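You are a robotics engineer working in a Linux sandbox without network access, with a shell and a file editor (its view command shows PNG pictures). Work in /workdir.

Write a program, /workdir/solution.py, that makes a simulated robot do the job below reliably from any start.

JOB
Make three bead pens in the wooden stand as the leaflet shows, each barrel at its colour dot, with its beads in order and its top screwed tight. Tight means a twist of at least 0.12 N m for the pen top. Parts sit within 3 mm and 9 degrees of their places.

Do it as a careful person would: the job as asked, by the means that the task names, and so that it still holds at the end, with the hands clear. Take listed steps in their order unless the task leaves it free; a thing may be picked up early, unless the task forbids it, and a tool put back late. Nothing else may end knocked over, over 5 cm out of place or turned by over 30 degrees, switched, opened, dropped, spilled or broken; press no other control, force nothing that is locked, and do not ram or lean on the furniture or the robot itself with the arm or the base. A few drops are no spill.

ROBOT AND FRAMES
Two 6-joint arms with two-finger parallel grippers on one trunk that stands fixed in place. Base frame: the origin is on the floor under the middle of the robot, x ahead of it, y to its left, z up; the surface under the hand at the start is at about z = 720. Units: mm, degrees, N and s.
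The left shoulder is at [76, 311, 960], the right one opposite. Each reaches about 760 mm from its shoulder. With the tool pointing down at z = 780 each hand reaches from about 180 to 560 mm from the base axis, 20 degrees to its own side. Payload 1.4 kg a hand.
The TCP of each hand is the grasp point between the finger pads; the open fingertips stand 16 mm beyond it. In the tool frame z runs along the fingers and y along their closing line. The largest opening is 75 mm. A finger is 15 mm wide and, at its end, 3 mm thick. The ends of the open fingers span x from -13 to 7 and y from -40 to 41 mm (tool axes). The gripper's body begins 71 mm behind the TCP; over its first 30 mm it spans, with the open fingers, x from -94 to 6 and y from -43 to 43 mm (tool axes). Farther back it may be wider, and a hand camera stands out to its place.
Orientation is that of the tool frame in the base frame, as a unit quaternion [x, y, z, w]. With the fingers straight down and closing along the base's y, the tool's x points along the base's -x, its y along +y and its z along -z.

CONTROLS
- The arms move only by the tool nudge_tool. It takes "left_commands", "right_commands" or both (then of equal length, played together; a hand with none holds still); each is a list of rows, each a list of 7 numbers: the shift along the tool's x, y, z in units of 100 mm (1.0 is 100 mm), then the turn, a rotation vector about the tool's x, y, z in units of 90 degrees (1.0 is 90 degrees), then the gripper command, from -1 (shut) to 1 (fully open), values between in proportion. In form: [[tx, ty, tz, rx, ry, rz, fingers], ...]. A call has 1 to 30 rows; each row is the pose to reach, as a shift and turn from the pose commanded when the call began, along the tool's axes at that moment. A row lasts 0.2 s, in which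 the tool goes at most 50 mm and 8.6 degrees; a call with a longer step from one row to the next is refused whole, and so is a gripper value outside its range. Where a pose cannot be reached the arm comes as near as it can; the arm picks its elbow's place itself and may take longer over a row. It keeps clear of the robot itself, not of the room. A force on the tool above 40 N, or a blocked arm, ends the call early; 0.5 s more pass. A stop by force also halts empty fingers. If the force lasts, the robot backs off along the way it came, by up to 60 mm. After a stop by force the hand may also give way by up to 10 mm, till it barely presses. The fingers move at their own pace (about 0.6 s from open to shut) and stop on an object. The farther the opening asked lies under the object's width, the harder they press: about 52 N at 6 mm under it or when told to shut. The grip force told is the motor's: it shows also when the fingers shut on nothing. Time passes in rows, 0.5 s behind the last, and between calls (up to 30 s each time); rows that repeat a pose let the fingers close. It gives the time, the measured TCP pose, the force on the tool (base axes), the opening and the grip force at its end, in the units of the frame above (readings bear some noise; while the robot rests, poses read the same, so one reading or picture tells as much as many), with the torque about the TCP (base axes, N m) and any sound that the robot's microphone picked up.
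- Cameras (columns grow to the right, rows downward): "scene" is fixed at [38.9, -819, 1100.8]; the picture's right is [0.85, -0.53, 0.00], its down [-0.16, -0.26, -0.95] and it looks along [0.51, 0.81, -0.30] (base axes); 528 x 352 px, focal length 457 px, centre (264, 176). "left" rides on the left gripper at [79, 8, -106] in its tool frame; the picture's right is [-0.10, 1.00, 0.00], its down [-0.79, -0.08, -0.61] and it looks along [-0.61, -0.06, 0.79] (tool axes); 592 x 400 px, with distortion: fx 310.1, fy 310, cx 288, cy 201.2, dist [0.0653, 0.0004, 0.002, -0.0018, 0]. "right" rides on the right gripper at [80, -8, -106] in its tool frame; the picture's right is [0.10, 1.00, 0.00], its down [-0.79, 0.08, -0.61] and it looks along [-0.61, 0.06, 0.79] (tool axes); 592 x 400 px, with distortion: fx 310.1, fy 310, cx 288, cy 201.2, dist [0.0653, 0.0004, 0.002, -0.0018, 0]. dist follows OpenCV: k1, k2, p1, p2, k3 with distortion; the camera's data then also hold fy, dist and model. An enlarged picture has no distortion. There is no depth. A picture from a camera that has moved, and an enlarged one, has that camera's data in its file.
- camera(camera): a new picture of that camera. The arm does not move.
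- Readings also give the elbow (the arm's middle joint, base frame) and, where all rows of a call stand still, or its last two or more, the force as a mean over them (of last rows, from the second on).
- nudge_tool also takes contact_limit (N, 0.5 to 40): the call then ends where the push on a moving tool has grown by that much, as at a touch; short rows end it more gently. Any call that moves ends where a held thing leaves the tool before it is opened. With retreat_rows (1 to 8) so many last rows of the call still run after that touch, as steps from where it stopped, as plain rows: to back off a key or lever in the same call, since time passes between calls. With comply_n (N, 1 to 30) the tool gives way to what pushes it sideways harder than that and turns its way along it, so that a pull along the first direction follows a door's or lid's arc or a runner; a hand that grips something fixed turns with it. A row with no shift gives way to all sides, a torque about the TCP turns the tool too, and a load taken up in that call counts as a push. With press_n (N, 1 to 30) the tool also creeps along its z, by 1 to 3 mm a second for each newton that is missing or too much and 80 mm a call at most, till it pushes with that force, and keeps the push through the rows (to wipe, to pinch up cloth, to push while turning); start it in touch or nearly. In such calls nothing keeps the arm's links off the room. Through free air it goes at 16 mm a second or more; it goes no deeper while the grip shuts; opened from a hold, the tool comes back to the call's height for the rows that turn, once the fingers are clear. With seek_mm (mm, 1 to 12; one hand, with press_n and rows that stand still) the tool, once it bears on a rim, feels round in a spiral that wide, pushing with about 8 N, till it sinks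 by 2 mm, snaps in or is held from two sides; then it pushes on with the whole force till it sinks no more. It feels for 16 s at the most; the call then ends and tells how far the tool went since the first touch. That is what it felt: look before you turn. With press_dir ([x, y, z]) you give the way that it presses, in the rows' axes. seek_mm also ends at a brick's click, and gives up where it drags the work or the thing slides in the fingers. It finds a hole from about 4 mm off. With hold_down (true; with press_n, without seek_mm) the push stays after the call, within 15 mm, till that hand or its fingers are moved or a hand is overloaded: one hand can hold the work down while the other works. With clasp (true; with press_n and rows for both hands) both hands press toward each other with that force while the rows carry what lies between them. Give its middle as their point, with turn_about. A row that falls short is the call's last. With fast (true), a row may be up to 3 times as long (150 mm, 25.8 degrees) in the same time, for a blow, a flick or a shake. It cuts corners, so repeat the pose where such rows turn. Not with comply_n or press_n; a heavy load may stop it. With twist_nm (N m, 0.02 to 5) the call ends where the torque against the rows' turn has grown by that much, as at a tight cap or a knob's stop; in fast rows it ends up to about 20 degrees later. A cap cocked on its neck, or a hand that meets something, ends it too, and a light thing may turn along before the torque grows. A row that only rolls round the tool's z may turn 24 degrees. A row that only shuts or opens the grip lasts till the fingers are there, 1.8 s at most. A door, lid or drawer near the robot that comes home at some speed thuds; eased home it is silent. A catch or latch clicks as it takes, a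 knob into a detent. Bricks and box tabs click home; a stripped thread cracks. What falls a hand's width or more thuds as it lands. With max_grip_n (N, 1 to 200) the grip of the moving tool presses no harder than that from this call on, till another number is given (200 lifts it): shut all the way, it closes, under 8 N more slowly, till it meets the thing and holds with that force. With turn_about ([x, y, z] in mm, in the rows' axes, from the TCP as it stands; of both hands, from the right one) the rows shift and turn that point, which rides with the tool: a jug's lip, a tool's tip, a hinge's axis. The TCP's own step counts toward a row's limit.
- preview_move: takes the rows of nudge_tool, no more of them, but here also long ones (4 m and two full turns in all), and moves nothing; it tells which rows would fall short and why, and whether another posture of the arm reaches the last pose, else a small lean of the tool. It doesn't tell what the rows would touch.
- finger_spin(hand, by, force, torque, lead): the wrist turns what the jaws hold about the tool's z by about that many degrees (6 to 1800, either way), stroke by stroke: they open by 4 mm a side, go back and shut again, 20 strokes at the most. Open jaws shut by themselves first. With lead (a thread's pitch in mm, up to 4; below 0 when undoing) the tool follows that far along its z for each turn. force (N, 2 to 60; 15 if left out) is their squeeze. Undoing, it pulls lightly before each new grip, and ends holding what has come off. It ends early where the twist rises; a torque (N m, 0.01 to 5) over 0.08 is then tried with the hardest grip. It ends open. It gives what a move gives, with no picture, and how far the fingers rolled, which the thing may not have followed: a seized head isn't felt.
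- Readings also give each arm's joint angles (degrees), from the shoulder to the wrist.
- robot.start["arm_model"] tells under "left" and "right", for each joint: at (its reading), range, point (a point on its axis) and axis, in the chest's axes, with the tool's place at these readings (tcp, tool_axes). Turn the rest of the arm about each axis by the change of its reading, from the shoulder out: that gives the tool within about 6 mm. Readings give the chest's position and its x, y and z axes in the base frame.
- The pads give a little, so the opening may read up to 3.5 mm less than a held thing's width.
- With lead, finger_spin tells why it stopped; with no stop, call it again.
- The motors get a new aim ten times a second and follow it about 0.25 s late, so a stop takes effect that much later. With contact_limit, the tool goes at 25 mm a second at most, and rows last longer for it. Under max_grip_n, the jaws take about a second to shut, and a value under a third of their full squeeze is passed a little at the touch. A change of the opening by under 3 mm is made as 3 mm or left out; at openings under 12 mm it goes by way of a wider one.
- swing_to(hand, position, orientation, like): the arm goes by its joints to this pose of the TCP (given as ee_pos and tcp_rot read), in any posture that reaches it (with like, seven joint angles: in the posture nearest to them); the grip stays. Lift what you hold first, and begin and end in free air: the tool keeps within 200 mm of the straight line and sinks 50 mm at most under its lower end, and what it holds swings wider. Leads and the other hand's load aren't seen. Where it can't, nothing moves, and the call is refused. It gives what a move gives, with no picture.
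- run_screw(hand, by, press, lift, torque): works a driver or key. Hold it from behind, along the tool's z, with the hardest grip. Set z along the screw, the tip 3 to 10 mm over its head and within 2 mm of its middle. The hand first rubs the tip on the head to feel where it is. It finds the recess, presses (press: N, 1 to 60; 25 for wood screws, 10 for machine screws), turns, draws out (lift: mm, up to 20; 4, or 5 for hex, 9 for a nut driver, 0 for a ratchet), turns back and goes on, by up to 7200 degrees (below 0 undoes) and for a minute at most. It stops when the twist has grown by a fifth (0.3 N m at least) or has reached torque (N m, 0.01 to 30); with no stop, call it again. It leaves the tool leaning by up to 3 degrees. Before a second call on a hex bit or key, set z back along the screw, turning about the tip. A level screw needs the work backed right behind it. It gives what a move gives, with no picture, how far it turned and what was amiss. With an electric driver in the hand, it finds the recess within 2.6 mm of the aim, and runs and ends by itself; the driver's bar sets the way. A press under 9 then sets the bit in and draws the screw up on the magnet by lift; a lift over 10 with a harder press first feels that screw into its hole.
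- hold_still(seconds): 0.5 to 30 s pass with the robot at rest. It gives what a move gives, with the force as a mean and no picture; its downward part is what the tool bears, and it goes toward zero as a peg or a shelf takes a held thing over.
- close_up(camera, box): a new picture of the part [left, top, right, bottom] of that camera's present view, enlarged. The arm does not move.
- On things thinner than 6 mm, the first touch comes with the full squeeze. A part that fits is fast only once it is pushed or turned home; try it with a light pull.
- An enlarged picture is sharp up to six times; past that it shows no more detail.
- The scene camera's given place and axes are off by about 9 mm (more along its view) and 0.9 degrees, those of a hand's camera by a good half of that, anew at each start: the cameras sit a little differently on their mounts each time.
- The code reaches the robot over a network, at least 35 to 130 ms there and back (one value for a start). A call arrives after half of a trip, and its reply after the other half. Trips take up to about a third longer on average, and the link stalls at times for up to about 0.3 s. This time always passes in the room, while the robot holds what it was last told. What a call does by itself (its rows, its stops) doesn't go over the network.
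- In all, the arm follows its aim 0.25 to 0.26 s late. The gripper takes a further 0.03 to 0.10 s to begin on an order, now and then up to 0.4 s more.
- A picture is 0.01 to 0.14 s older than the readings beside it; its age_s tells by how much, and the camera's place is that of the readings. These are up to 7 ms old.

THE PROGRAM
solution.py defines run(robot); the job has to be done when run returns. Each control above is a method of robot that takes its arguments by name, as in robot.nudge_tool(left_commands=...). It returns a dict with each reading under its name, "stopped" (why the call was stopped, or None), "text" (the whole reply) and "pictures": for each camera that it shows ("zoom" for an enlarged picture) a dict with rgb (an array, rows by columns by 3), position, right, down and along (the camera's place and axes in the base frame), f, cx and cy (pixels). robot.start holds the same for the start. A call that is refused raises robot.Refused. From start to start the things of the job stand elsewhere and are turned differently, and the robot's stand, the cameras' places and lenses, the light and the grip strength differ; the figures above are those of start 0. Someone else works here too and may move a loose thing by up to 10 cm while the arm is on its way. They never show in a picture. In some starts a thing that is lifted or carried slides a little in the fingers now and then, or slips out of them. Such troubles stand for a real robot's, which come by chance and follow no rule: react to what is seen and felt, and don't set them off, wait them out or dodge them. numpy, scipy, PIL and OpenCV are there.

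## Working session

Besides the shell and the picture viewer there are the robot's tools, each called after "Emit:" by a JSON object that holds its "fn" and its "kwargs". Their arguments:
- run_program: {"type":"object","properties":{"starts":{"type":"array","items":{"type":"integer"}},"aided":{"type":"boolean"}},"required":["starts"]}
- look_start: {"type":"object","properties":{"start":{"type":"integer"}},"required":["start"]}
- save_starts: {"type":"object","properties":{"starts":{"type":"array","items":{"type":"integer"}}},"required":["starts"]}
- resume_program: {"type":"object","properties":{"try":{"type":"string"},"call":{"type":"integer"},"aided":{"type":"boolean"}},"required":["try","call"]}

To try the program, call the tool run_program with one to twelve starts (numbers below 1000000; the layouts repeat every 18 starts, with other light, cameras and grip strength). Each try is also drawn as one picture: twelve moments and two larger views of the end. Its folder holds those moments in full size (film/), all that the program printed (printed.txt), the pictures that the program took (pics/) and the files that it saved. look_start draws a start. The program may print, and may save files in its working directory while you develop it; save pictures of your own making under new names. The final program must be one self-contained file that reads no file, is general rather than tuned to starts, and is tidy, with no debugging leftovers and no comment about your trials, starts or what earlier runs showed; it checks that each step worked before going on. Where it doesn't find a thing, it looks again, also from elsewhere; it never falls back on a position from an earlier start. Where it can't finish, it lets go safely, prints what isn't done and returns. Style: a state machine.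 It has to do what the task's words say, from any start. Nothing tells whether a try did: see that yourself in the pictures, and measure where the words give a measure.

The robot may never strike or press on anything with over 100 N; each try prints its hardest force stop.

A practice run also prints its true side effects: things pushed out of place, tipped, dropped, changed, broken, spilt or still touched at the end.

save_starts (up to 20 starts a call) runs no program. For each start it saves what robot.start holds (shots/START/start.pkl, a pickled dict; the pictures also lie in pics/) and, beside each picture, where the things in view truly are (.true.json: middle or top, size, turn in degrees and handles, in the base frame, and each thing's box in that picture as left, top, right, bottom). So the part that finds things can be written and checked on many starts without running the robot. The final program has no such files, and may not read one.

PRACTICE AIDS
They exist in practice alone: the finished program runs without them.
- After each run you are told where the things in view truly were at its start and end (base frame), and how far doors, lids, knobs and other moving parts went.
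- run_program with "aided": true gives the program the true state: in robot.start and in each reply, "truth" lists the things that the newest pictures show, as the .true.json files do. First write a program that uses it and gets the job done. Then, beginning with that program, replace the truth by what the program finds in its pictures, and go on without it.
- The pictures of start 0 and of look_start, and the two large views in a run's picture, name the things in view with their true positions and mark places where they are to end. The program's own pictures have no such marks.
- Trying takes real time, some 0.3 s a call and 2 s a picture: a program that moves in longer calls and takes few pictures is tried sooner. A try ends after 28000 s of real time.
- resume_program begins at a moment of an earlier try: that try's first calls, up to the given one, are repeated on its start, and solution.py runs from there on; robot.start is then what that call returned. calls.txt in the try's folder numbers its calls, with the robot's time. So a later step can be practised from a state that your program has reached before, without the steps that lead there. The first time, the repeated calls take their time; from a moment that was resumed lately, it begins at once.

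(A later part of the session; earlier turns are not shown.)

```bash
cd /workdir; cat src/50_room.py src/55_grips.py
```

```text
# ---------------------------------------------------------------- the room and ways through it

@dataclass(eq=False)
class Part:
    """A loose bead, top or barrel. Its mark lies rise above its middle; axis is None while unknown."""
    kind: str
    mark: Mark
    rise: float = 0.0
    axis: np.ndarray = None
    facing: float = 0.0
    barrel: bool = False

    @property
    def centre(self):
        return self.mark.at - self.rise * UP

    @property
    def shape(self):
        return KINDS[self.kind][0]

    @property
    def upright(self):
        return self.axis is not None and self.axis[2] > 0.98

    @property
    def rest(self):
        """How far its middle is above what it lies on."""
        if self.axis is None:
            return self.shape.height / 2
        return -(self.shape.hull(self.facing) @ frame(self.axis).T)[:, 2].min()

    def suits(self, yaw):
        """Whether a hand with this heading would close squarely on it."""
        return self.shape is not FACETED or not self.upright or abs(wrap(yaw - self.facing - 30, 60)) < 13


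@dataclass(eq=False)
class Pen:
    """A place in the stand and what has been built there."""
    colour: str
    socket: Mark
    seated: bool = False
    layers: int = 0
    turned: float = 0.0
    excess: float = 0.0
    tight: bool = False

    @property
    def due(self):
        """What it needs next: its barrel, a kind of part, or None for the screwing."""
        return ("barrel", *LEAFLET[self.colour], None)[self.seated + self.layers]

    @property
    def neck(self):
        return self.socket.at * [1, 1, 0] + (SOCKET_FLOOR_Z + BARREL_LENGTH - COLLAR) * UP

    @property
    def tip(self):
        return self.neck + (COLLAR + ROD_LENGTH) * UP

    @property
    def waist(self):
        return self.socket.at * [1, 1, 0] + HOLD_Z * UP

    @property
    def crown(self):
        """The middle of its top."""
        return self.filled(4) + (CAP.height / 2 + 0.5) * UP

    def filled(self, count):
        """The point of the rod up to which its first beads reach."""
        return self.neck + (COLLAR + sum(KINDS[kind][0].height for kind in LEAFLET[self.colour][:count])) * UP

    def middle(self, layer):
        return self.crown if layer == 4 else (self.filled(layer) + self.filled(layer + 1)) / 2

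    def hulls(self, layer):
        """Points that span the part of a layer, and points that span what is under it."""
        barrel = self.neck + np.vstack([circle(BARREL_RADIUS, z) for z in (COLLAR, -14)])
        return [self.middle(k) + KINDS[LEAFLET[self.colour][k]][0].hull() if k >= 0 else barrel
                for k in (layer, layer - 1)]


def finger_points(opening):
    """Points on the skin of both fingers, in the tool's frame."""
    return np.array([(x, side * (opening / 2 + y), z) for z, front, thickness in FINGER
                     for x in np.linspace(FINGERTIP[0], front, 3 + int(-front / 14))
                     for side in (-1, 1) for y in (0, thickness / 2, thickness)])


def hand_balls():
    """Balls (x, y, z, radius) that fill the gripper's body, its motor and its camera."""
    body = [(x, y, -86, 17) for x in (-8, -32, -56, -80) for y in (-28, 0, 28)]
    motor = [(-44, 0, z, 33) for z in (-120, -140, -160)]
    bracket = [(x, 0, -141 + x / 14, 8) for x in (0, 15, 30, 45, 60)]
    camera = [(x, y, z, 8) for x, z in ((86, -114), (94, -124), (75, -122), (83, -133)) for y in (-13, 0, 13)]
    return np.array(body + motor + bracket + camera, float)


def body(arm, q, opening, load=(), shift=np.zeros(3)):
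    """Centres and radii of balls that stand for an arm at joint angles q, with what it carries."""
    p, rot, axes, joints = arm.chain.links(q)
    p = p + rot @ shift
    fingers = finger_points(opening)
    balls = np.vstack([np.c_[fingers, np.zeros(len(fingers))], hand_balls(), *load])
    share = np.linspace(0, 1, 9)[:, None]
    forearm = joints[..., 2:3, :] * (1 - share) + joints[..., 3:4, :] * share
    wrist = joints[..., 4:5, :] + np.array([[-22], [0], [22]]) * axes[..., 4:5, :]
    link = (wrist[..., :1, :] + joints[..., 3:4, :]) / 2
    centres = np.concatenate([p[..., None, :] + balls[:, :3] @ rot.swapaxes(-1, -2), forearm, link, wrist], -2)
    return centres, np.r_[balls[:, 3], np.full(9, 47.0), np.full(4, 40.0)]


def apart(still, moving):
    """The gap between each ball of the moving body and the still one."""
    (their_centres, their_radii), (centres, radii) = still, moving
    return np.min([cKDTree(their_centres[their_radii == r]).query(centres, distance_upper_bound=150)[0] - r
                   for r in np.unique(their_radii)], 0) - radii


def box_distance(points, low, high):
    out = np.maximum(low - points, points - high)
    return np.linalg.norm(np.maximum(out, 0), axis=-1) + np.minimum(out.max(-1), 0)


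class Room:
    """What is known to stand where, and which poses and paths keep clear of it."""

    def __init__(self, arms):
        self.arms = arms
        self.pens, self.parts, self.barrels = [], [], []
        self.tried, self.empty_grips = [], []
        self.origin, self.axes = np.array([520.0, 0.0, 0.0]), np.eye(3)

    def other(self, arm):
        return self.arms[arm is self.arms[0]]

    def align(self):
        """Takes the board's place from the sockets."""
        at = np.array(sorted((pen.socket.at for pen in self.pens), key=lambda p: p[1]))
        self.origin, self.axes = at.mean(0) * [1, 1, 0], turn(UP, heading(at[-1] - at[0]) - 90)

    def on_board(self, points):
        return self.origin + np.asarray(points, float) @ self.axes.T

    def local(self, points):
        return (points - self.origin) @ self.axes

    def off_mat(self, points):
        """How far points are outside the mat's edge; below zero within."""
        return box_distance(self.local(points)[..., :2], *MAT[:, :2])

    def floor(self, points):
        return np.where(self.off_mat(points) < 0, MAT_Z, TABLE_Z)

    def gaps(self, points, ignore=()):
        """The distance of points from the nearest thing on the table."""
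        posts = [(part.centre, 0, 9.5) for part in self.parts if part not in ignore]
        for barrel in self.barrels:
            if barrel not in ignore:
                posts += [(barrel.mark.at - 75 * UP, 75, 5), (barrel.mark.at, COLLAR + ROD_LENGTH, 2)]
        for pen in self.pens:
            if pen.seated and pen not in ignore:
                posts += [(pen.neck - 50 * UP, 50, 5), (pen.neck + 10 * UP, 54, 9.5 if pen.layers else 2)]
        posts += [(pin, 4, 1.5) for pin in self.on_board(PINS)]
        local = self.local(points)
        gaps = box_distance(points, *PLATE)
        for low, high in FIXTURES:
            gaps = np.minimum(gaps, box_distance(local, low, high))
        for foot, height, radius in posts:
            gaps = np.minimum(gaps, box_distance(points, foot, foot + height * UP) - radius)
        return gaps

    def clearance(self, arm, q, opening, ignore=(), load=(), hands_gap=20.0):
        """How far an arm at q keeps from everything; fingertips count as 6 mm off the mat when on it.

        The robot keeps clear of itself by its readings, so these count for the plate and the other arm.
        """
        centres, radii = body(arm, q + arm.bend(q), opening, load, arm.errors[12:15])
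        local = self.local(centres)
        floor = np.minimum(box_distance(local, *MAT), box_distance(local, *TABLE)) + 6 * (radii == 0)
        as_read, other = body(arm, q, opening, load), self.other(arm)
        gaps = np.minimum.reduce([self.gaps(centres, ignore), floor, box_distance(as_read[0], *PLATE) - PLATE_MARGIN])
        if np.isfinite(hands_gap):
            gaps = np.minimum(gaps, apart(body(other, other.q, other.width), as_read) + radii - hands_gap)
        return (gaps - radii).min(-1)

    @staticmethod
    def postures(arm, p, rot):
        """Joint angles for tool poses, and a cost that is endless out of reach and grows near limits."""
        q, miss = arm.joints_for(p, rot)
        limits = arm.chain.limits + np.outer(np.arange(6) == 2, [16, -18])
        room = np.minimum(q - limits[:, 0], limits[:, 1] - q).min(-1)
        return q, np.where((miss < 0.5) & (room > 4), np.maximum(1 - room / 24, 0) ** 2 * 3, np.inf)

    def way_to(self, arm, p, yaw, tilt, load, hands_gap=20.0):
        """A joint path to a pose: the lowest that keeps clear, or else the one that keeps clearest; or None."""
        here, axes = arm.pose()
        ends = [(here, *yaw_and_tilt(axes)), (p, yaw, tilt)]
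        best = None
        for height, back in [(0, 0)] + list(itertools.product((810, 870, 930, 980), (0, 50, 110))):
            stops = []
            for at, its_yaw, its_tilt in ends:
                if at[2] < height - 10:
                    top = at * [1, 1, 0] + height * UP - back * unit((at - arm.chain.base) * [1, 1, 0])
                    top[0] = max(top[0], BEFORE_PLATE)
                    stops.append((top, its_yaw, its_tilt))
            if height and not stops:
                continue
            path, miss = arm.route(stops + ends[1:])
            if miss.max() > 1 or path[:, 2].max() > 160:
                continue
            whole = np.vstack([arm.q, path])
            gaps = self.clearance(arm, whole, max(arm.width, arm.opening), (), load, hands_gap)
            steps = np.linalg.norm(np.diff(arm.chain.pose(whole)[0], axis=0), axis=1)
            gone = np.r_[0, np.cumsum(steps)]
            need = np.minimum(28, np.minimum(gaps[0] + 0.2 * gone, gaps[-1] + 0.2 * (gone[-1] - gone)) - 4)
            spare = (gaps - need).min()
            if spare >= 0:
                return path
            if gaps[1:-1].min(initial=99) > 4 and (best is None or spare > best[0]):
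                best = spare, path

    def viewpoints(self, arm, target, yaw, tilt, distance, ignore=(), sway=(40, 20, 70)):
        """Tool poses (position, yaw, tilt) that show the target, those nearest to the wish first."""
        steps = np.array(list(itertools.product(*(np.linspace(-1, 1, n) for n in (9, 7, 5)))))
        yaws, tilts, distances = (steps * sway + [yaw, tilt, distance]).T
        rot = attitude(yaws, tilts)
        eye = target - distances[:, None] * (rot @ arm.mount_axes @ unit(np.array([0, -0.33, 1])))
        p = eye - rot @ arm.mount_at
        q, cost = self.postures(arm, p, rot)
        cost = cost + (steps ** 2) @ [3, 1.5, 1]
        if any(isinstance(thing, Pen) for thing in ignore):
            cost[np.abs(unit((eye - target) * [1, 1, 0]) @ self.axes[:, 0]) < 0.24] += 4
        for k in np.argsort(cost)[:np.isfinite(cost).sum()]:
            sight = target + np.linspace(25, distances[k], 40)[:, None] * unit(eye[k] - target)
            if self.gaps(sight, ignore).min() > 4 and self.clearance(arm, q[k], arm.opening) > 25:
                yield p[k], yaws[k], tilts[k]

# ---------------------------------------------------------------- choosing how to hold things

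# The cost of putting a part down once more on its way.
DETOUR = 25.0


@dataclass
class Grip:
    """A way to take a part: the tool's pose on it, and the tilt and heading at which it is let go."""
    arm: Arm
    p: np.ndarray
    yaw: float
    tilt: float
    cost: float
    last_tilt: float = 0.0
    last_yaw: float = 0.0
    direct: bool = True

    @property
    def rot(self):
        return attitude(self.yaw, self.tilt)


def jaws_for(shape):
    return shape.width + 10


def pinch_points(rise, tilts):
    """For each tilt the point between the pads, rise above their lowest corner, that is safest to aim at."""
    sin, cos = np.sin(np.radians(tilts)), np.cos(np.radians(tilts))
    inset = np.minimum(1.5 + (rise - 1.5 * (sin + cos)) / (2 * np.maximum(sin, 0.01)), 5.2)
    depth = (rise - (inset - TIP_WIDTH * (sin < 0)) * sin) / cos
    return HEEL - np.stack([inset, 0 * inset, depth], -1)


def pinch_poses(room, part, yaws, tilts):
    """Where the TCP goes to pinch a part low down, and how deep in the pads the part then sits."""
    rot, shifts = attitude(yaws, tilts), np.array([0, -3, -6, 3, 6])[:, None]
    p = part.centre - (rot @ pinch_points(part.rest, tilts)[..., None])[..., 0] + shifts[..., None] * level(yaws)
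    tips = p[..., None, :] + finger_points(jaws_for(part.shape))[:58] @ rot.swapaxes(-1, -2)
    p[..., 2] += np.maximum((np.where(room.off_mat(tips) < 2, MAT_Z, TABLE_Z) - tips[..., 2]).max(-1), 0)
    inset, _, depth = np.moveaxis(HEEL - np.einsum("kni,nij->knj", part.centre - p, rot), -1, 0)
    depth = np.minimum.reduce([depth, inset, (TIP_WIDTH - inset + depth) / np.sqrt(2)])
    best = (np.minimum(depth, 4) - 0.2 * np.abs(shifts)).argmax(0), np.arange(len(yaws))
    return p[best], depth[best] + 2.5 * (part.shape is CAP and part.upright)


def grips(room, arm, part, tilts, yaws=None):
    """The ways in which an arm can take a part, with their costs."""
    azimuth = heading(part.centre - arm.chain.base)
    if yaws is None and part.shape is FACETED:
        yaws = (part.facing + 30 + np.add.outer(np.arange(0, 360, 60), [-7, 0, 7])).ravel()
    elif yaws is None:
        yaws = azimuth + np.arange(-110, 111, 10)
    yaws, tilts = (grid.ravel() for grid in np.meshgrid(yaws, tilts))
    p, depth = pinch_poses(room, part, yaws, tilts)
    q, cost = room.postures(arm, np.array([p, p + 45 * UP]), attitude(yaws, tilts))
    cost = cost.mean(0) + (wrap(yaws - azimuth) / 50) ** 2 + np.where(depth > 1, np.maximum(3.2 - depth, 0) * 4, np.inf)
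    for old in room.tried:
        unlike = np.linalg.norm(np.c_[p - old.p, wrap(yaws - old.yaw), 1.5 * (tilts - old.tilt)], axis=1) / 25
        cost += 12 * (old.arm is arm) * np.exp(-unlike ** 2)
    usable = np.flatnonzero(np.isfinite(cost))
    if len(usable) == 0:
        return []
    gaps = room.clearance(arm, q[:, usable], jaws_for(part.shape), [part], hands_gap=-np.inf).min(0)
    return [Grip(arm, p[k], yaws[k], tilts[k], cost[k] + max(6 - gap, 0) ** 2 / 3, tilts[k])
            for k, gap in zip(usable, gaps) if gap > 0]


def stretch(q):
    """A cost for postures in which the arm is too straight to be moved finely."""
    return (np.maximum(STRETCHED - q[..., 2], 0) / 12) ** 2


def threading_yaws(room, arm, pen, tilts):
    """For each tilt the best heading of an arm at a pen's rod, and its cost."""
    swings = np.arange(-40, 41, 10)
    yaws = heading(pen.tip - arm.chain.base) + swings
    rot = attitude(*np.meshgrid(yaws, tilts))
    p = pen.tip + np.array([35, -8])[:, None, None, None] * UP - rot @ [2, 0, 12]
    q, cost = room.postures(arm, p, rot)
    cost = cost.max(0) + stretch(q[1]) + ((swings + 10 * arm.sign) / 25) ** 2
    return {tilt: (yaws[row.argmin()], row.min()) for tilt, row in zip(tilts, cost)}


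def best_grip(room, part, pen):
    """The best way to take an upright part and bring it to a pen with the same hand, or None."""
    tilts, found = np.arange(0, 46, 5), []
    for arm in room.arms:
        at_rod = threading_yaws(room, arm, pen, tilts)
        for grip in grips(room, arm, part, tilts):
            grip.cost += at_rod[grip.tilt][1] + ((grip.tilt - 20) / 20) ** 2
            found.append(grip)
    return min((grip for grip in found if np.isfinite(grip.cost)), key=lambda grip: grip.cost, default=None)


def moving_grip(room, part):
    """The best way to take a part that is to be put down elsewhere and, if it can be, stood up; or None."""
    found, tilts = [], np.arange(-50, 51, 5)
    if part.axis[2] < -0.9:
        ways = [(None, 70.0)]
    elif part.upright:
        ways = [(None, 0.0)]
    else:
        ends = [part.axis] if part.shape is CAP else [part.axis, -part.axis]
        ways = [([heading(sense * end)], sense * np.degrees(np.arccos(end[2]))) for end in ends for sense in (1, -1)]
    for arm, (yaws, slope) in itertools.product(room.arms, ways + [(None, 360.0)] * (not part.upright)):
        for grip in grips(room, arm, part, tilts, yaws):
            grip.last_tilt, grip.direct = np.clip(grip.tilt + slope, -25, 50), False
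            short = abs(grip.tilt + slope - grip.last_tilt) / (24 if part.shape is CAP else 16)
            if short > 1:
                grip.last_tilt, grip.cost = max(grip.tilt, -5), grip.cost + 40
            else:
                grip.cost += 5 * short ** 2
            grip.cost += DETOUR + ((grip.tilt - 15) / 30) ** 2 + ((grip.last_tilt - 15) / 25) ** 2
            found.append(grip)
    return min(found, key=lambda grip: grip.cost, default=None)


def plan_grip(room, part, pen):
    """How to take a bead or top: straight to a pen if that goes well, or else to move it first; or None."""
    grip = part.upright and best_grip(room, part, pen)
    return grip if grip and grip.cost < DETOUR else moving_grip(room, part)


def free_spot(room, held, pen):
    """A place on the mat and a heading for putting a held part down, from where it can best go on to a pen."""
    arm, tilt, found = held.arm, held.grip.last_tilt, []
    spots = room.on_board([(x, y, MAT_Z) for x in range(-135, 96, 23) for y in range(-180, 391, 30)])
    spots = spots[room.gaps(spots + 7 * UP) > 24]
    swings = np.arange(-90, 91, 15)
    yaws = heading(spots - arm.chain.base)[:, None] + swings
    rot = attitude(yaws, tilt)
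    p = spots[:, None] + UP - rot @ held.lowest(tilt)
    q, cost = room.postures(arm, np.array([p, p + 40 * UP]), rot)
    farness = np.linalg.norm(spots - pen.socket.at, axis=1)[:, None] / 100
    cost = cost.sum(0) + stretch(q[0]) + farness + (swings / 60) ** 2
    while np.isfinite(cost).any() and len(found) < 20:
        row, column = at = np.unravel_index(cost.argmin(), cost.shape)
        own_cost, cost[at] = cost[at], np.inf
        if room.clearance(arm, q[0][at], 30, hands_gap=-np.inf) < 4.5:
            continue
        alike = np.linalg.norm(spots - spots[row], axis=1) < 70, np.abs(swings - swings[column]) < 35
        cost[np.outer(*alike)] = np.inf
        if room.way_to(arm, p[at] + 40 * UP, yaws[at], tilt, held.load) is None:
            continue
        axis = rot[at] @ held.axis
        stands = axis[2] > 0.85 or (axis[2] < -0.85 and held.part.shape is not CAP)
        grip = plan_grip(room, Part(held.part.kind, Mark(spots[row] + 7 * UP, 1), 0, UP if stands else axis), pen)
        found.append((own_cost + (grip.cost if grip else 200), spots[row], yaws[at]))
        if grip and grip.cost < 4:
            break
    if not found:
        raise Trouble("no place to put the %s part down" % held.part.kind)
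    dbg('  spots', len(found), min(f[0] for f in found))
    return min(found, key=lambda choice: choice[0])[1:]


def barrel_grip(room, barrel, pen):
    """The best way to take an upright barrel under its neck and bring it to its socket, or None."""
    found, tilts = [], np.arange(35, 61, 5)
    for arm in room.arms:
        ends = []
        for neck, rise in ((barrel.mark.at, 0), (pen.neck, 15)):
            p, swings = neck - (BARREL_GRIP - rise) * UP, np.arange(-40, 41, 10)
            yaws = heading(p - arm.chain.base) + swings
            q, cost = room.postures(arm, np.array([p, p + 45 * UP])[:, None, None], attitude(*np.meshgrid(yaws, tilts)))
            gaps = room.clearance(arm, q[0], 32, [barrel], hands_gap=-np.inf)
            ends.append((yaws, cost.sum(0) + stretch(q[0]) + np.maximum(14 - gaps, 0) + (swings / 25) ** 2))
        for row, tilt in enumerate(tilts):
            cost = sum(cost[row].min() for _, cost in ends) + abs(tilt - 48) / 10
            yaw, last_yaw = (yaws[cost[row].argmin()] for yaws, cost in ends)
            found.append(Grip(arm, barrel.mark.at - BARREL_GRIP * UP, yaw, tilt, cost, tilt, last_yaw))
    return min((grip for grip in found if np.isfinite(grip.cost)), key=lambda grip: grip.cost, default=None)


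@dataclass
class Stance:
    """How one hand holds a barrel still while the other turns the top from one heading to another."""
    holder: Arm
    yaw: float
    turner: Arm
    tilt: float
    first: float
    last: float

    @property
    def point(self):
        return pinch_points(TURN_RISE, self.tilt)


def stances(room, pen):
    """The ways to screw a pen's top, the best first."""
    found = []
    for holder in room.arms:
        turner = room.other(holder)
        yaws = -holder.sign * np.arange(-30, 101, 10.0)
        rot = attitude(yaws, HOLD_TILT)
        q, cost = room.postures(holder, pen.waist - rot @ HOLD_POINT, rot)
        gaps = room.clearance(holder, q, 24, [pen], hands_gap=-np.inf)
        cost = cost + stretch(q) + np.where(gaps > 3, np.maximum(8 - gaps, 0), np.inf)
        sweep, tilts = np.arange(-130, 131, 10.0), np.arange(0, 61, 5.0)
        rot = attitude(*np.meshgrid(sweep, tilts))
        reach = (rot @ pinch_points(TURN_RISE, tilts)[:, None, :, None])[..., 0]
        turning, strain = room.postures(turner, pen.crown - reach, rot)
        strain += stretch(turning) + np.maximum(14 - room.clearance(turner, turning, 22, [pen], hands_gap=-np.inf), 0)
        usable = strain < 12
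        for k in np.flatnonzero(np.isfinite(cost)):
            gaps = np.full(strain.shape, -np.inf)
            gaps[usable] = apart(body(holder, q[k], 10), body(turner, turning[usable], 22)).min(-1)
            costs = strain + (np.maximum(12 - gaps, 0) / 3) ** 2 + cost[k] + tilts[:, None] / 30
            for count in range(4, 11):
                total = np.lib.stride_tricks.sliding_window_view(costs, count, 1).max(-1) - 4 * np.log((count - 1) / 9)
                row, column = np.unravel_index(total.argmin(), total.shape)
                found.append((total[row, column], Stance(holder, yaws[k], turner, tilts[row],
                                                         sweep[column + count - 1], sweep[column])))
    dbg('merit', min(m for m, _ in found))
    return [stance for total, stance in sorted(found, key=lambda pair: pair[0]) if total < 30]
```

```bash
cd /workdir; cat src/70_work.py
```

```text
# ---------------------------------------------------------------- the steps of the work

@dataclass
class Held:
    """A part in a hand, with its middle (a barrel: its foot) and its axis in the tool's frame."""
    arm: Arm
    part: Part
    grip: Grip
    centre: np.ndarray
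    axis: np.ndarray
    width: float
    tries: int = 0

    def __post_init__(self):
        self.taken_at = self.centre

    @property
    def shifted(self):
        return np.linalg.norm(self.centre - self.taken_at) > 3.5

    @property
    def bore(self):
        """Where the bore of a bead or top begins."""
        return self.centre - self.part.shape.height / 2 * self.axis

    @property
    def skin(self):
        """Points that span a bead or top and the ends of the fingers on it."""
        return np.vstack([self.centre + self.part.shape.hull() @ frame(self.axis).T, *finger_ends(self.width)])

    @property
    def load(self):
        """Balls (x, y, z, radius) that fill the part."""
        if not self.part.barrel:
            return [np.r_[self.centre, 9]]
        return [np.r_[self.centre + length * self.axis, 5] for length in range(5, 140, 10)]

    @property
    def lost(self):
        return self.arm.width < self.width - 4

    @property
    def upright_tilt(self):
        """The tool's tilt at which the part stands upright."""
        return np.degrees(np.arctan2(-self.axis[0], -self.axis[2]))

    def lowest(self, tilt):
        """The point under the part's middle that is level with whatever reaches lowest at a tilt."""
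        up = attitude(0, tilt)[2]
        return self.centre + up * ((self.skin - self.centre) @ up).min()


@dataclass
class Sight:
    """A rod's tip as the watching hand sees it, and by how much that hand sees the other off its readings."""
    tip: np.ndarray
    offset: np.ndarray
    known: bool = False

    @property
    def target(self):
        """The tip for the hand that holds the part."""
        return self.tip - self.offset


class Worker(Scout):
    """Takes parts and builds the pens."""

    def __init__(self, robot):
        super().__init__(robot)
        self.watcher = None

    # ---- taking a bead or a top

    def reach_for(self, part, grip):
        """Opens the hand over a part and looks at it from there."""
        grip.arm.opening = jaws_for(part.shape)
        self.travel(grip.arm, grip.p + 45 * UP, grip.yaw, grip.tilt)
        return grip.arm.look(3.5, at=part.centre)

    def straddle(self, part, grip):
        """Sets the open fingers down on both sides of a part; gives its middle in the tool's frame."""
        arm = grip.arm
        goal = pinch_poses(self.room, part, np.array([grip.yaw]), np.array([grip.tilt]))[0][0]
        wanted = grip.rot.T @ (part.centre - goal)
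        corner = HEEL - [TIP_WIDTH * (grip.tilt < 0), 0, 0]
        landing = goal + grip.rot @ corner
        arm.go((goal + 20 * UP, grip.yaw, grip.tilt), pace=12)
        arm.hover(landing - 2.5 * UP, grip.rot, corner, 8, 1.2)
        landed = landing
        for attempt in range(4):
            arm.touch_down(corner, min(landing[2], landed[2]))
            landed = arm.locate(corner)
            centre = part.centre + np.clip(landed[2] - landing[2] - 0.8, -7, 3) * UP
            view = arm.look(4, at=centre)
            patch = Patch(view, centre, detail=6.0)
            shift, score, _ = fit_outline(patch, centre, part.shape, 5, part.axis)
            dbg('low', part.kind, score, shift, centre[2] - part.centre[2])
            if score < 0.35:
                break
            p, rot = arm.pose()
            point = rot.T @ (meeting(view.planes(patch.pixel(shift)), centre, (5, 5, 0.6)) - p)
            miss = rot @ (point - wanted) * [1, 1, 0]
            dbg('  miss', turn(UP, -grip.yaw) @ miss)
            ahead, leeway = miss @ level(grip.yaw), 0.25 * attempt
            if -2.5 - leeway < ahead < (1.5 if part.shape is FLAT else 2.5) + leeway and np.linalg.norm(miss) < 3.5:
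                return point * [1, 0, 1]
            arm.dip(-5, corner)
            arm.hover(landed + miss, grip.rot, corner, 3, 1.0, 1.5)
        arm.rise(45)
        raise Trouble("the %s part did not come between the fingers" % part.kind)

    def take(self, part, grip):
        arm = grip.arm
        centre = self.straddle(part, grip)
        arm.grip(0, max_grip_n=22)
        held = Held(arm, part, grip, centre, arm.pose()[1].T @ part.axis, arm.width)
        dbg('grip', arm.width, arm.squeeze)
        if abs(arm.width - part.shape.width + 1) > 3.5:
            self.room.empty_grips += [part.centre] * (arm.width < 3)
            self.let_go(arm, part.shape)
            raise Trouble("the fingers did not close on the %s part" % part.kind)
        self.held = held
        self.room.parts.remove(part)
        arm.shift(10 * UP, pace=4)
        arm.rise(35)
        self.check_hold()

    def check_hold(self):
        if self.held.lost:
            raise Trouble("the %s part slipped out" % self.held.part.kind)

    def let_go(self, arm, shape):
        arm.grip(jaws_for(shape))
        arm.shift(12 * UP, pace=5)
        arm.rise(35)

    def set_down(self, pen):
        """Puts the held bead or top on a free spot of the mat; gives where its middle should be."""
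        held, arm, shape = self.held, self.held.arm, self.held.part.shape
        self.park(self.room.other(arm))
        (spot, yaw), tilt = free_spot(self.room, held, pen), held.grip.last_tilt
        rot = attitude(yaw, tilt)
        lowest = held.lowest(tilt)
        dbg('set down', spot, yaw, tilt, rot @ held.axis, lowest - held.centre)
        self.travel(arm, spot + 40 * UP - rot @ lowest, yaw, tilt)
        self.check_hold()
        arm.go((spot + 12 * UP - rot @ lowest, yaw, tilt), pace=8)
        arm.touch_down(lowest, spot[2])
        centre = arm.locate(held.centre) * [1, 1, 0] + (spot[2] + shape.height / 2) * UP
        dbg('  down', arm.locate(lowest) - spot, arm.force, arm.width)
        self.held = None
        self.let_go(arm, shape)
        return centre

    # ---- barrels

    def take_barrel(self, barrel, grip):
        arm = grip.arm
        arm.opening = 32
        self.travel(arm, grip.p + 15 * UP - 40 * level(grip.yaw), grip.yaw, grip.tilt)
        view = arm.look(3, at=barrel.mark.at - 10 * UP)
        seen = barrel_near(view, barrel.kind, barrel.mark.at, 14)
        if not seen:
            self.room.barrels.remove(barrel)
            raise Trouble("the %s barrel is not where it was" % barrel.kind)
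        self.calibration.add(seen, barrel.mark, 0.3)
        self.calibration.solve(2)
        view.place()
        neck = meeting(view.planes(seen.pixel), barrel.mark.at)
        goal = neck - BARREL_GRIP * UP
        arm.go((goal, grip.yaw, grip.tilt), pace=8)
        arm.settle(goal, grip.rot, across=1.0, along=2.0)
        arm.grip(0, max_grip_n=200)
        dbg('barrel', barrel.kind, arm.side, grip.yaw, grip.tilt, arm.pose()[0] - goal, arm.width, arm.squeeze)
        if not 6 < arm.width < 11:
            arm.grip(32)
            arm.shift(15 * UP - 40 * level(grip.yaw))
            raise Trouble("the fingers did not close on the %s barrel" % barrel.kind)
        p, rot = arm.pose()
        foot = neck - (BARREL_LENGTH - COLLAR) * UP
        self.held = Held(arm, barrel, grip, rot.T @ (foot - p), rot.T @ UP, arm.width)
        self.room.barrels.remove(barrel)
        arm.shift(50 * UP, pace=6)
        self.check_hold()

    def measure_barrel(self, pen):
        """Finds where the held barrel is, as against its socket, and how it leans."""
        held, arm, mouth = self.held, self.held.arm, pen.socket.at
        p, rot = arm.pose()
        axis = rot @ held.axis
        end = p + rot @ held.centre + NIB * axis
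        views = arm.look(2, at=end + 10 * UP), self.room.other(arm).look(3, at=end - 8 * UP)
        own, side = seen = [barrel_near(view, pen.colour, end, 16, axis, np.arange(-20, 21.0)) for view in views]
        patch = Patch(views[1], mouth, (26, 26))
        place, depth = hole_in(patch, mouth, SOCKET_RADIUS, 12)
        dbg('  foot', place, depth, [s and round(s.score, 2) for s in seen])
        if not all(seen) or depth < 0.2:
            raise Trouble("the %s barrel is not to be seen over its socket" % pen.colour)
        end = meeting(views[0].planes(own.pixel)[:1] + moved(views[1].planes(side.pixel), mouth - patch.room(place)), end)
        axis = unit(meeting([(unit(np.cross(one.view.ray(one.pixel), one.axis)), 0 * UP) for one in seen], axis))
        dbg('  in hand', rot.T @ (end - NIB * axis - p) - held.centre, axis * 57, 'off', end - NIB * axis - mouth)
        held.centre, held.axis = rot.T @ (end - NIB * axis - p), rot.T @ axis
        return Seen("socket", views[1], patch.pixel(place), mouth, depth)

    def seat(self, pen, swing):
        """Lets the held barrel down into its socket."""
        held, arm, mouth, yaw = self.held, self.held.arm, pen.socket.at, self.held.grip.last_yaw
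        rot = attitude(yaw, held.upright_tilt)
        self.travel(arm, mouth + 25 * UP - rot @ held.centre, yaw, held.upright_tilt)
        self.check_hold()
        self.watch(arm, mouth + 20 * UP, yaw, pen, swing)
        for _ in range(3):
            for _ in range(2):
                socket = self.measure_barrel(pen)
                arm.hover(mouth, attitude(yaw, held.upright_tilt), held.centre, 6, 1.0)
                self.check_hold()
            sunk = arm.sink(arm.locate(held.centre)[2] - mouth[2] + 26, held.centre, patience=2)
            depth = mouth[2] - arm.locate(held.centre)[2]
            dbg(' sunk', sunk, depth, arm.force)
            self.check_hold()
            if depth > NIB + 2:
                break
            arm.dip(-depth - 16, held.centre)
        else:
            raise Trouble("the %s barrel does not go into its socket" % pen.colour)
        self.leave_barrel()
        self.calibration.add(socket, pen.socket, 0.4)
        self.calibration.solve(2)

    def put_back(self):
        """Lets the held barrel down into the rack where it stood."""
        held, arm, yaw = self.held, self.held.arm, self.held.grip.yaw
        rot, mouth = attitude(yaw, held.upright_tilt), held.part.mark.at * [1, 1, 0] + RACK_TOP_Z * UP
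        self.park(self.room.other(arm))
        self.travel(arm, mouth + 25 * UP - rot @ held.centre, yaw, held.upright_tilt)
        arm.hover(mouth, rot, held.centre, 6, 1.0)
        arm.sink(26, held.centre)
        self.leave_barrel()
        self.room.barrels.append(held.part)

    def leave_barrel(self):
        arm, self.held = self.held.arm, None
        arm.grip(16)
        arm.grip(30)
        arm.shift(-35 * level(arm.yaw))

    # ---- threading

    def watch(self, arm, target, yaw, pen, swing):
        """Brings the other hand's camera to look at a point of a pen, swung round from an arm's heading."""
        self.watcher = self.room.other(arm)
        if not self.face(self.watcher, target, yaw + swing * arm.sign, 48, 250, ignore=[pen], sway=(30, 18, 70)):
            raise Trouble("no place to watch the %s pen from" % pen.colour)

    def rod_planes(self, pen, view, tip, cover, reach):
        """The planes in which a view shows a rod's tip; the points of cover span what may hide it."""
        drops = np.arange(0, 40, 0.5)
        clear = beyond(rim(view.project(cover)), view.project(tip - drops[:, None] * UP)) / view.scale(tip)
        covered = drops[clear < 1.5].max(initial=0)
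        bare = pen.tip[2] - pen.filled(pen.layers)[2]
        planes = []
        if bare - covered < 10:
            centre = pen.filled(pen.layers - 1) + tip - pen.tip
            patch = Patch(view, centre, (24, 30), 5.0)
            shift, score = fit_pair(patch, [hull + tip - pen.tip for hull in pen.hulls(pen.layers - 1)], reach)
            dbg('  bead below', score, shift)
            if score > 0.42:
                tip, reach = tip + patch.room(shift) - centre, 2
                planes = view.planes(view.project(tip))
        if bare - covered > 3.5:
            seen = rod_near(view, tip - covered * UP, min(bare - covered - 1, 22), reach, end=not covered)
            dbg('  rod', view.arm.side, seen and seen.score, covered, seen and planes and np.array([n @ (view.at + view.ray(seen.pixel) * np.linalg.norm(tip - view.at) - a) for n, a in planes]))
            if seen:
                planes[:1 if covered else 2] = view.planes(seen.pixel)[:1 if covered else 2]
        return planes

    def find_held(self, own, side):
        """Finds the held part by its own hand's picture and one from the side; gives the offset between them."""
        held, arm, shape = self.held, self.held.arm, self.held.part.shape
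        p, rot = arm.pose()
        centre, axis = p + rot @ held.taken_at, rot @ held.axis
        patch = Patch(own, centre, detail=6.0)
        shift, score, _ = fit_outline(patch, centre, shape, 7, axis)
        centre = meeting(own.planes(patch.pixel(shift)), centre, (2, 2, 2))
        held.centre = rot.T @ (centre - p)
        if score < 0.42:
            raise Trouble("the %s part has turned in the fingers" % held.part.kind)
        patch = Patch(side, centre, (34, 34), 5.0)
        found, fingers, cover = fingers_near(patch, p, rot, arm.width, rim(patch.flat(centre + shape.hull())))
        if fingers < 0.4:
            raise Trouble("the %s hand is not to be seen from the side" % arm.side)
        ray = unit(centre - own.at)
        slide = DEPTH_DOUBT * patch.flat(centre + ray)
        weight = np.linalg.inv(np.outer(slide, slide) + 0.6 ** 2 * np.eye(2))
        shift, arc = arc_near(patch, patch.room(found), shape, axis, cover, weight)
        dbg('  held own %.2f fingers %.2f' % (score, fingers), found, 'arc %.2f' % arc, shift, 'depth %.1f' % (DEPTH_DOUBT * slide @ weight @ shift))
        if arc > 0.9:
            centre, found = centre + DEPTH_DOUBT * (slide @ weight @ shift) * ray, found + shift
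        held.centre = rot.T @ (centre - p)
        return patch.room(found) - patch.room(patch.flat(centre))

    def measure(self, pen, sight):
        """Finds the held part and the rod's tip in both hands' pictures; gives the way from the tip to the bore."""
        held, arm = self.held, self.held.arm
        middle = (arm.locate(held.centre) + sight.target - 6 * UP) / 2
        own, side = arm.look(3.2, at=middle), self.watcher.look(3.8, at=middle + sight.offset + 3 * UP)
        sight.offset = self.find_held(own, side)
        p, rot = arm.pose()
        cover, reach = p + held.skin @ rot.T, 4 if sight.known else 11
        across = self.rod_planes(pen, side, sight.tip, cover + sight.offset + (not sight.known) * 10 * UP, reach)
        if across:
            sight.tip = meeting(across, sight.tip)
        along = moved(self.rod_planes(pen, own, sight.target, cover, reach), sight.offset)
        if along:
            sight.tip = meeting(across + along[:1], sight.tip)
        dbg('  measure', sight.offset, 'hold', held.centre - held.taken_at, 'tip', sight.tip - pen.tip, 'rel', arm.locate(held.bore) - sight.target, 'res', np.array([normal @ (sight.tip - at) for normal, at in along[1:]]))
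        RES[:] = [normal @ (sight.tip - at) for normal, at in along[1:]]
        agreed = all(abs(normal @ (sight.tip - at)) < 3 for normal, at in along)
        if not sight.known and not (across and along and agreed):
            raise Trouble("the rod of the %s pen is not to be seen" % pen.colour)
        sight.known = True
        return arm.locate(held.bore) - sight.target

    def line_up(self, pen, rot, sight):
        """Brings the held part's bore over a rod's tip."""
        held, arm = self.held, self.held.arm
        for attempt in range(6):
            out = self.measure(pen, sight)
            miss = np.linalg.norm(out + (out[2] + 0.5) * arm.arc(held.bore))
            if 1.0 < out[2] < 8 and miss < 0.5 + 0.2 * attempt:
                return
            ok = arm.hover(sight.target - 0.5 * UP, rot, held.bore, 5.5, 0.45, 1.5)
            dbg('  hover', ok, 'was %.1f' % miss)
            self.check_hold()
        raise Trouble("the %s part does not come over the rod of the %s pen" % (held.part.kind, pen.colour))

    def thread(self, pen, swing):
        """Puts the held bead or top on a pen's rod, and lets go once the rod is seen to be in it."""
        held, arm, shape, tilt = self.held, self.held.arm, self.held.part.shape, self.held.upright_tilt
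        depth, enough = (5.5, 2.8) if shape is CAP else (11.0, 6.0)
        yaw = threading_yaws(self.room, arm, pen, [tilt])[tilt][0]
        rot, sight = attitude(yaw, tilt), Sight(pen.tip, np.zeros(3))
        self.travel(arm, pen.tip + 30 * UP - rot @ held.bore, yaw, tilt)
        self.check_hold()
        arm.hover(pen.tip, rot, held.bore, 13, 3.0, 3.0)
        self.watch(arm, pen.tip, yaw, pen, swing)
        self.line_up(pen, rot, sight)
        ok = arm.sink(arm.locate(held.bore)[2] - sight.target[2] + depth, held.bore, patience=2)
        dbg(' sunk', ok, arm.force)
        self.check_hold()
        out = self.measure(pen, sight)
        if np.hypot(*out[:2]) > 3.0 or out[2] > -enough:
            raise Trouble("the %s part does not go on the %s pen" % (held.part.kind, pen.colour))
        arm.grip(jaws_for(shape) + 2)
        self.held = None
        arm.shift(30 * UP - 15 * level(yaw))

    @staticmethod
    def shows_layer(view, pen, layer):
        """Whether a view shows the part of a layer in its place; the barrel is layer -1."""
        if layer < 0:
            return barrel_near(view, pen.colour, pen.neck, 11) is not None
        shape, colour = KINDS[LEAFLET[pen.colour][layer]]
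        patch = Patch(view, pen.middle(layer), (24, 36), 5.0)
        place, _ = fit_pair(patch, pen.hulls(layer), 11)
        shift, score, _ = fit_outline(patch, patch.room(place), shape, 1.5)
        gap = colour_gap(body_colour(patch, place + shift, 0.4 * shape.width), colour)
        dbg('check', LEAFLET[pen.colour][layer], score, place, 'gap', gap)
        return score > 0.38 and gap < 0.45

    def has_layer(self, pen, layer, watcher=None):
        """Looks for the part of a layer on its pen: with a camera that is watching, and then from elsewhere."""
        middle = pen.filled(max(layer, 0))
        if watcher and self.shows_layer(watcher.look(3.5, at=middle), pen, layer):
            return True
        for swing, arm in itertools.product((-40, 10), self.arms):
            self.park(self.room.other(arm))
            if self.face(arm, middle, self.azimuth(arm, middle) + swing * arm.sign, 45, 220, ignore=[pen]):
                if self.shows_layer(arm.look(3.5, at=middle), pen, layer):
                    return True
        return False

    # ---- screwing

    def hold_barrel(self, pen, stance, deeper):
        """Grips a pen's barrel between the stand and its first bead."""
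        arm, rot = stance.holder, attitude(stance.yaw, HOLD_TILT)
        arm.opening = 30
        self.travel(arm, pen.waist + 6 * UP - 24 * level(stance.yaw) - rot @ HOLD_POINT, stance.yaw, HOLD_TILT)
        view = arm.look(3, at=pen.neck - 10 * UP)
        neck = barrel_near(view, pen.colour, pen.neck, 14)
        if not neck:
            raise Trouble("the %s barrel is not to be seen" % pen.colour)
        shift = meeting(view.planes(neck.pixel), pen.neck, (4, 4, 4)) - pen.neck
        waist = pen.waist + np.r_[shift[:2], np.clip(shift[2], -6, 0)] + deeper * level(stance.yaw)
        arm.go((waist + 4 * UP - rot @ HOLD_POINT, stance.yaw, HOLD_TILT), pace=5)
        ok = arm.settle(waist, rot, HOLD_POINT, across=0.8, along=1.2)
        arm.grip(0, max_grip_n=200)
        dbg('holder', 'waist', waist - pen.waist, ok, arm.locate(HOLD_POINT) - waist, arm.width, arm.squeeze, arm.force)
        if not 7.5 < arm.width < 10.5:
            raise Trouble("the fingers did not close on the %s barrel" % pen.colour)

    def find_top(self, pen, stance):
        """Where the top's middle is, as seen from the ends and the middle of the turning hand's stroke."""
        arm, planes, above = stance.turner, [], pen.crown + 22 * UP
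        arm.opening = TURN_OPENING
        start = above - attitude(stance.last, stance.tilt) @ stance.point
        self.travel(arm, start, stance.last, stance.tilt, hands_gap=0)
        arm.wary = True
        for yaw in (stance.last, stance.first, (stance.first + stance.last) / 2):
            arm.pivot(above, stance.point, yaw, stance.tilt)
            view = arm.look(3.5, at=pen.crown)
            patch = Patch(view, pen.crown, (24, 24), 5.0)
            shift, score, _ = fit_outline(patch, pen.crown, CAP, 11)
            dbg('  top', score, shift)
            if score > 0.48:
                planes += view.planes(patch.pixel(shift))
        if len(planes) < 4:
            raise Trouble("the top of the %s pen is not to be seen" % pen.colour)
        centre = meeting(planes, pen.crown, (4, 4, 2))
        dbg('  centre', centre - pen.crown, [round(n @ (centre - at), 1) for n, at in planes])
        return centre

    def stroke(self, stance, centre, bias, opening):
        """Turns the open hand back round a top, and then on at this opening; gives the turn and its last twist."""
        arm = stance.turner
        stance.first = arm.pivot(centre + bias, stance.point, stance.first, stance.tilt, opening=TURN_OPENING)
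        bias += 0.5 * np.clip(centre - arm.locate(stance.point), -3, 3)
        if stance.first - stance.last < 18:
            raise Trouble("the %s hand has no room to turn" % arm.side)
        arm.settle(centre, attitude(stance.first, stance.tilt), stance.point, across=2.0, along=1.6, tries=6)
        start = arm.yaw
        was = arm.locate(stance.point) - centre
        stance.last = arm.pivot(centre, stance.point, stance.last, stance.tilt, opening=opening, max_grip_n=200)
        dbg('stroke', was, arm.locate(stance.point) - centre, '%.0f M %.2f w %.1f' % (wrap(start - arm.yaw), arm.twist(centre), arm.width), arm.force, stance.first, stance.last, [l[:80] for l in arm.reply['text'].split('\n') if not l.startswith(('left','right','chest','time'))])
        result = wrap(start - arm.yaw), arm.twist(centre)
        STATE(arm)
        return result

    def tighten(self, pen, stance):
        """Turns a top stroke by stroke, until it has time and again taken more than the twist asked for."""
        arm, bias, limit = stance.turner, np.zeros(3), max(MOST_TURN, pen.turned + 400)
        centre = self.find_top(pen, stance)
        arm.hover(centre, attitude(arm.yaw, stance.tilt), stance.point, 0, 1.5, 2.0)
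        idle = np.mean([self.stroke(stance, centre, bias, TURN_OPENING)[1] for _ in range(3)])
        while pen.excess < EXCESS:
            if pen.turned > limit:
                raise Trouble("the top of the %s pen does not get tight" % pen.colour)
            if pen.excess > 0:
                stance.first = min(stance.first, stance.last + SHORT_STROKE)
            turned, twist = self.stroke(stance, centre, bias, 0)
            if abs(arm.width - CAP.width + 1) > 2:
                raise Trouble("the fingers did not stay on the top of the %s pen" % pen.colour)
            pen.turned += max(turned, 10)
            pen.excess = max(pen.excess + np.clip(twist - idle - TIGHT, -0.03, 0.05), 0)
            if pen.excess == 0:
                centre = centre - THREAD_PITCH * turned / 360 * UP
        pen.tight = True

    def leave_pen(self, stance):
        """Takes both hands off a pen."""
        turner, holder = stance.turner, stance.holder
        if turner.wary:
            turner.grip(TURN_OPENING)
            turner.shift(40 * UP)
            turner.wary = False
        holder.grip(24)
        holder.shift(6 * UP - 30 * level(holder.yaw), pace=6)
        for arm in (turner, holder):
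            self.park(arm)
```

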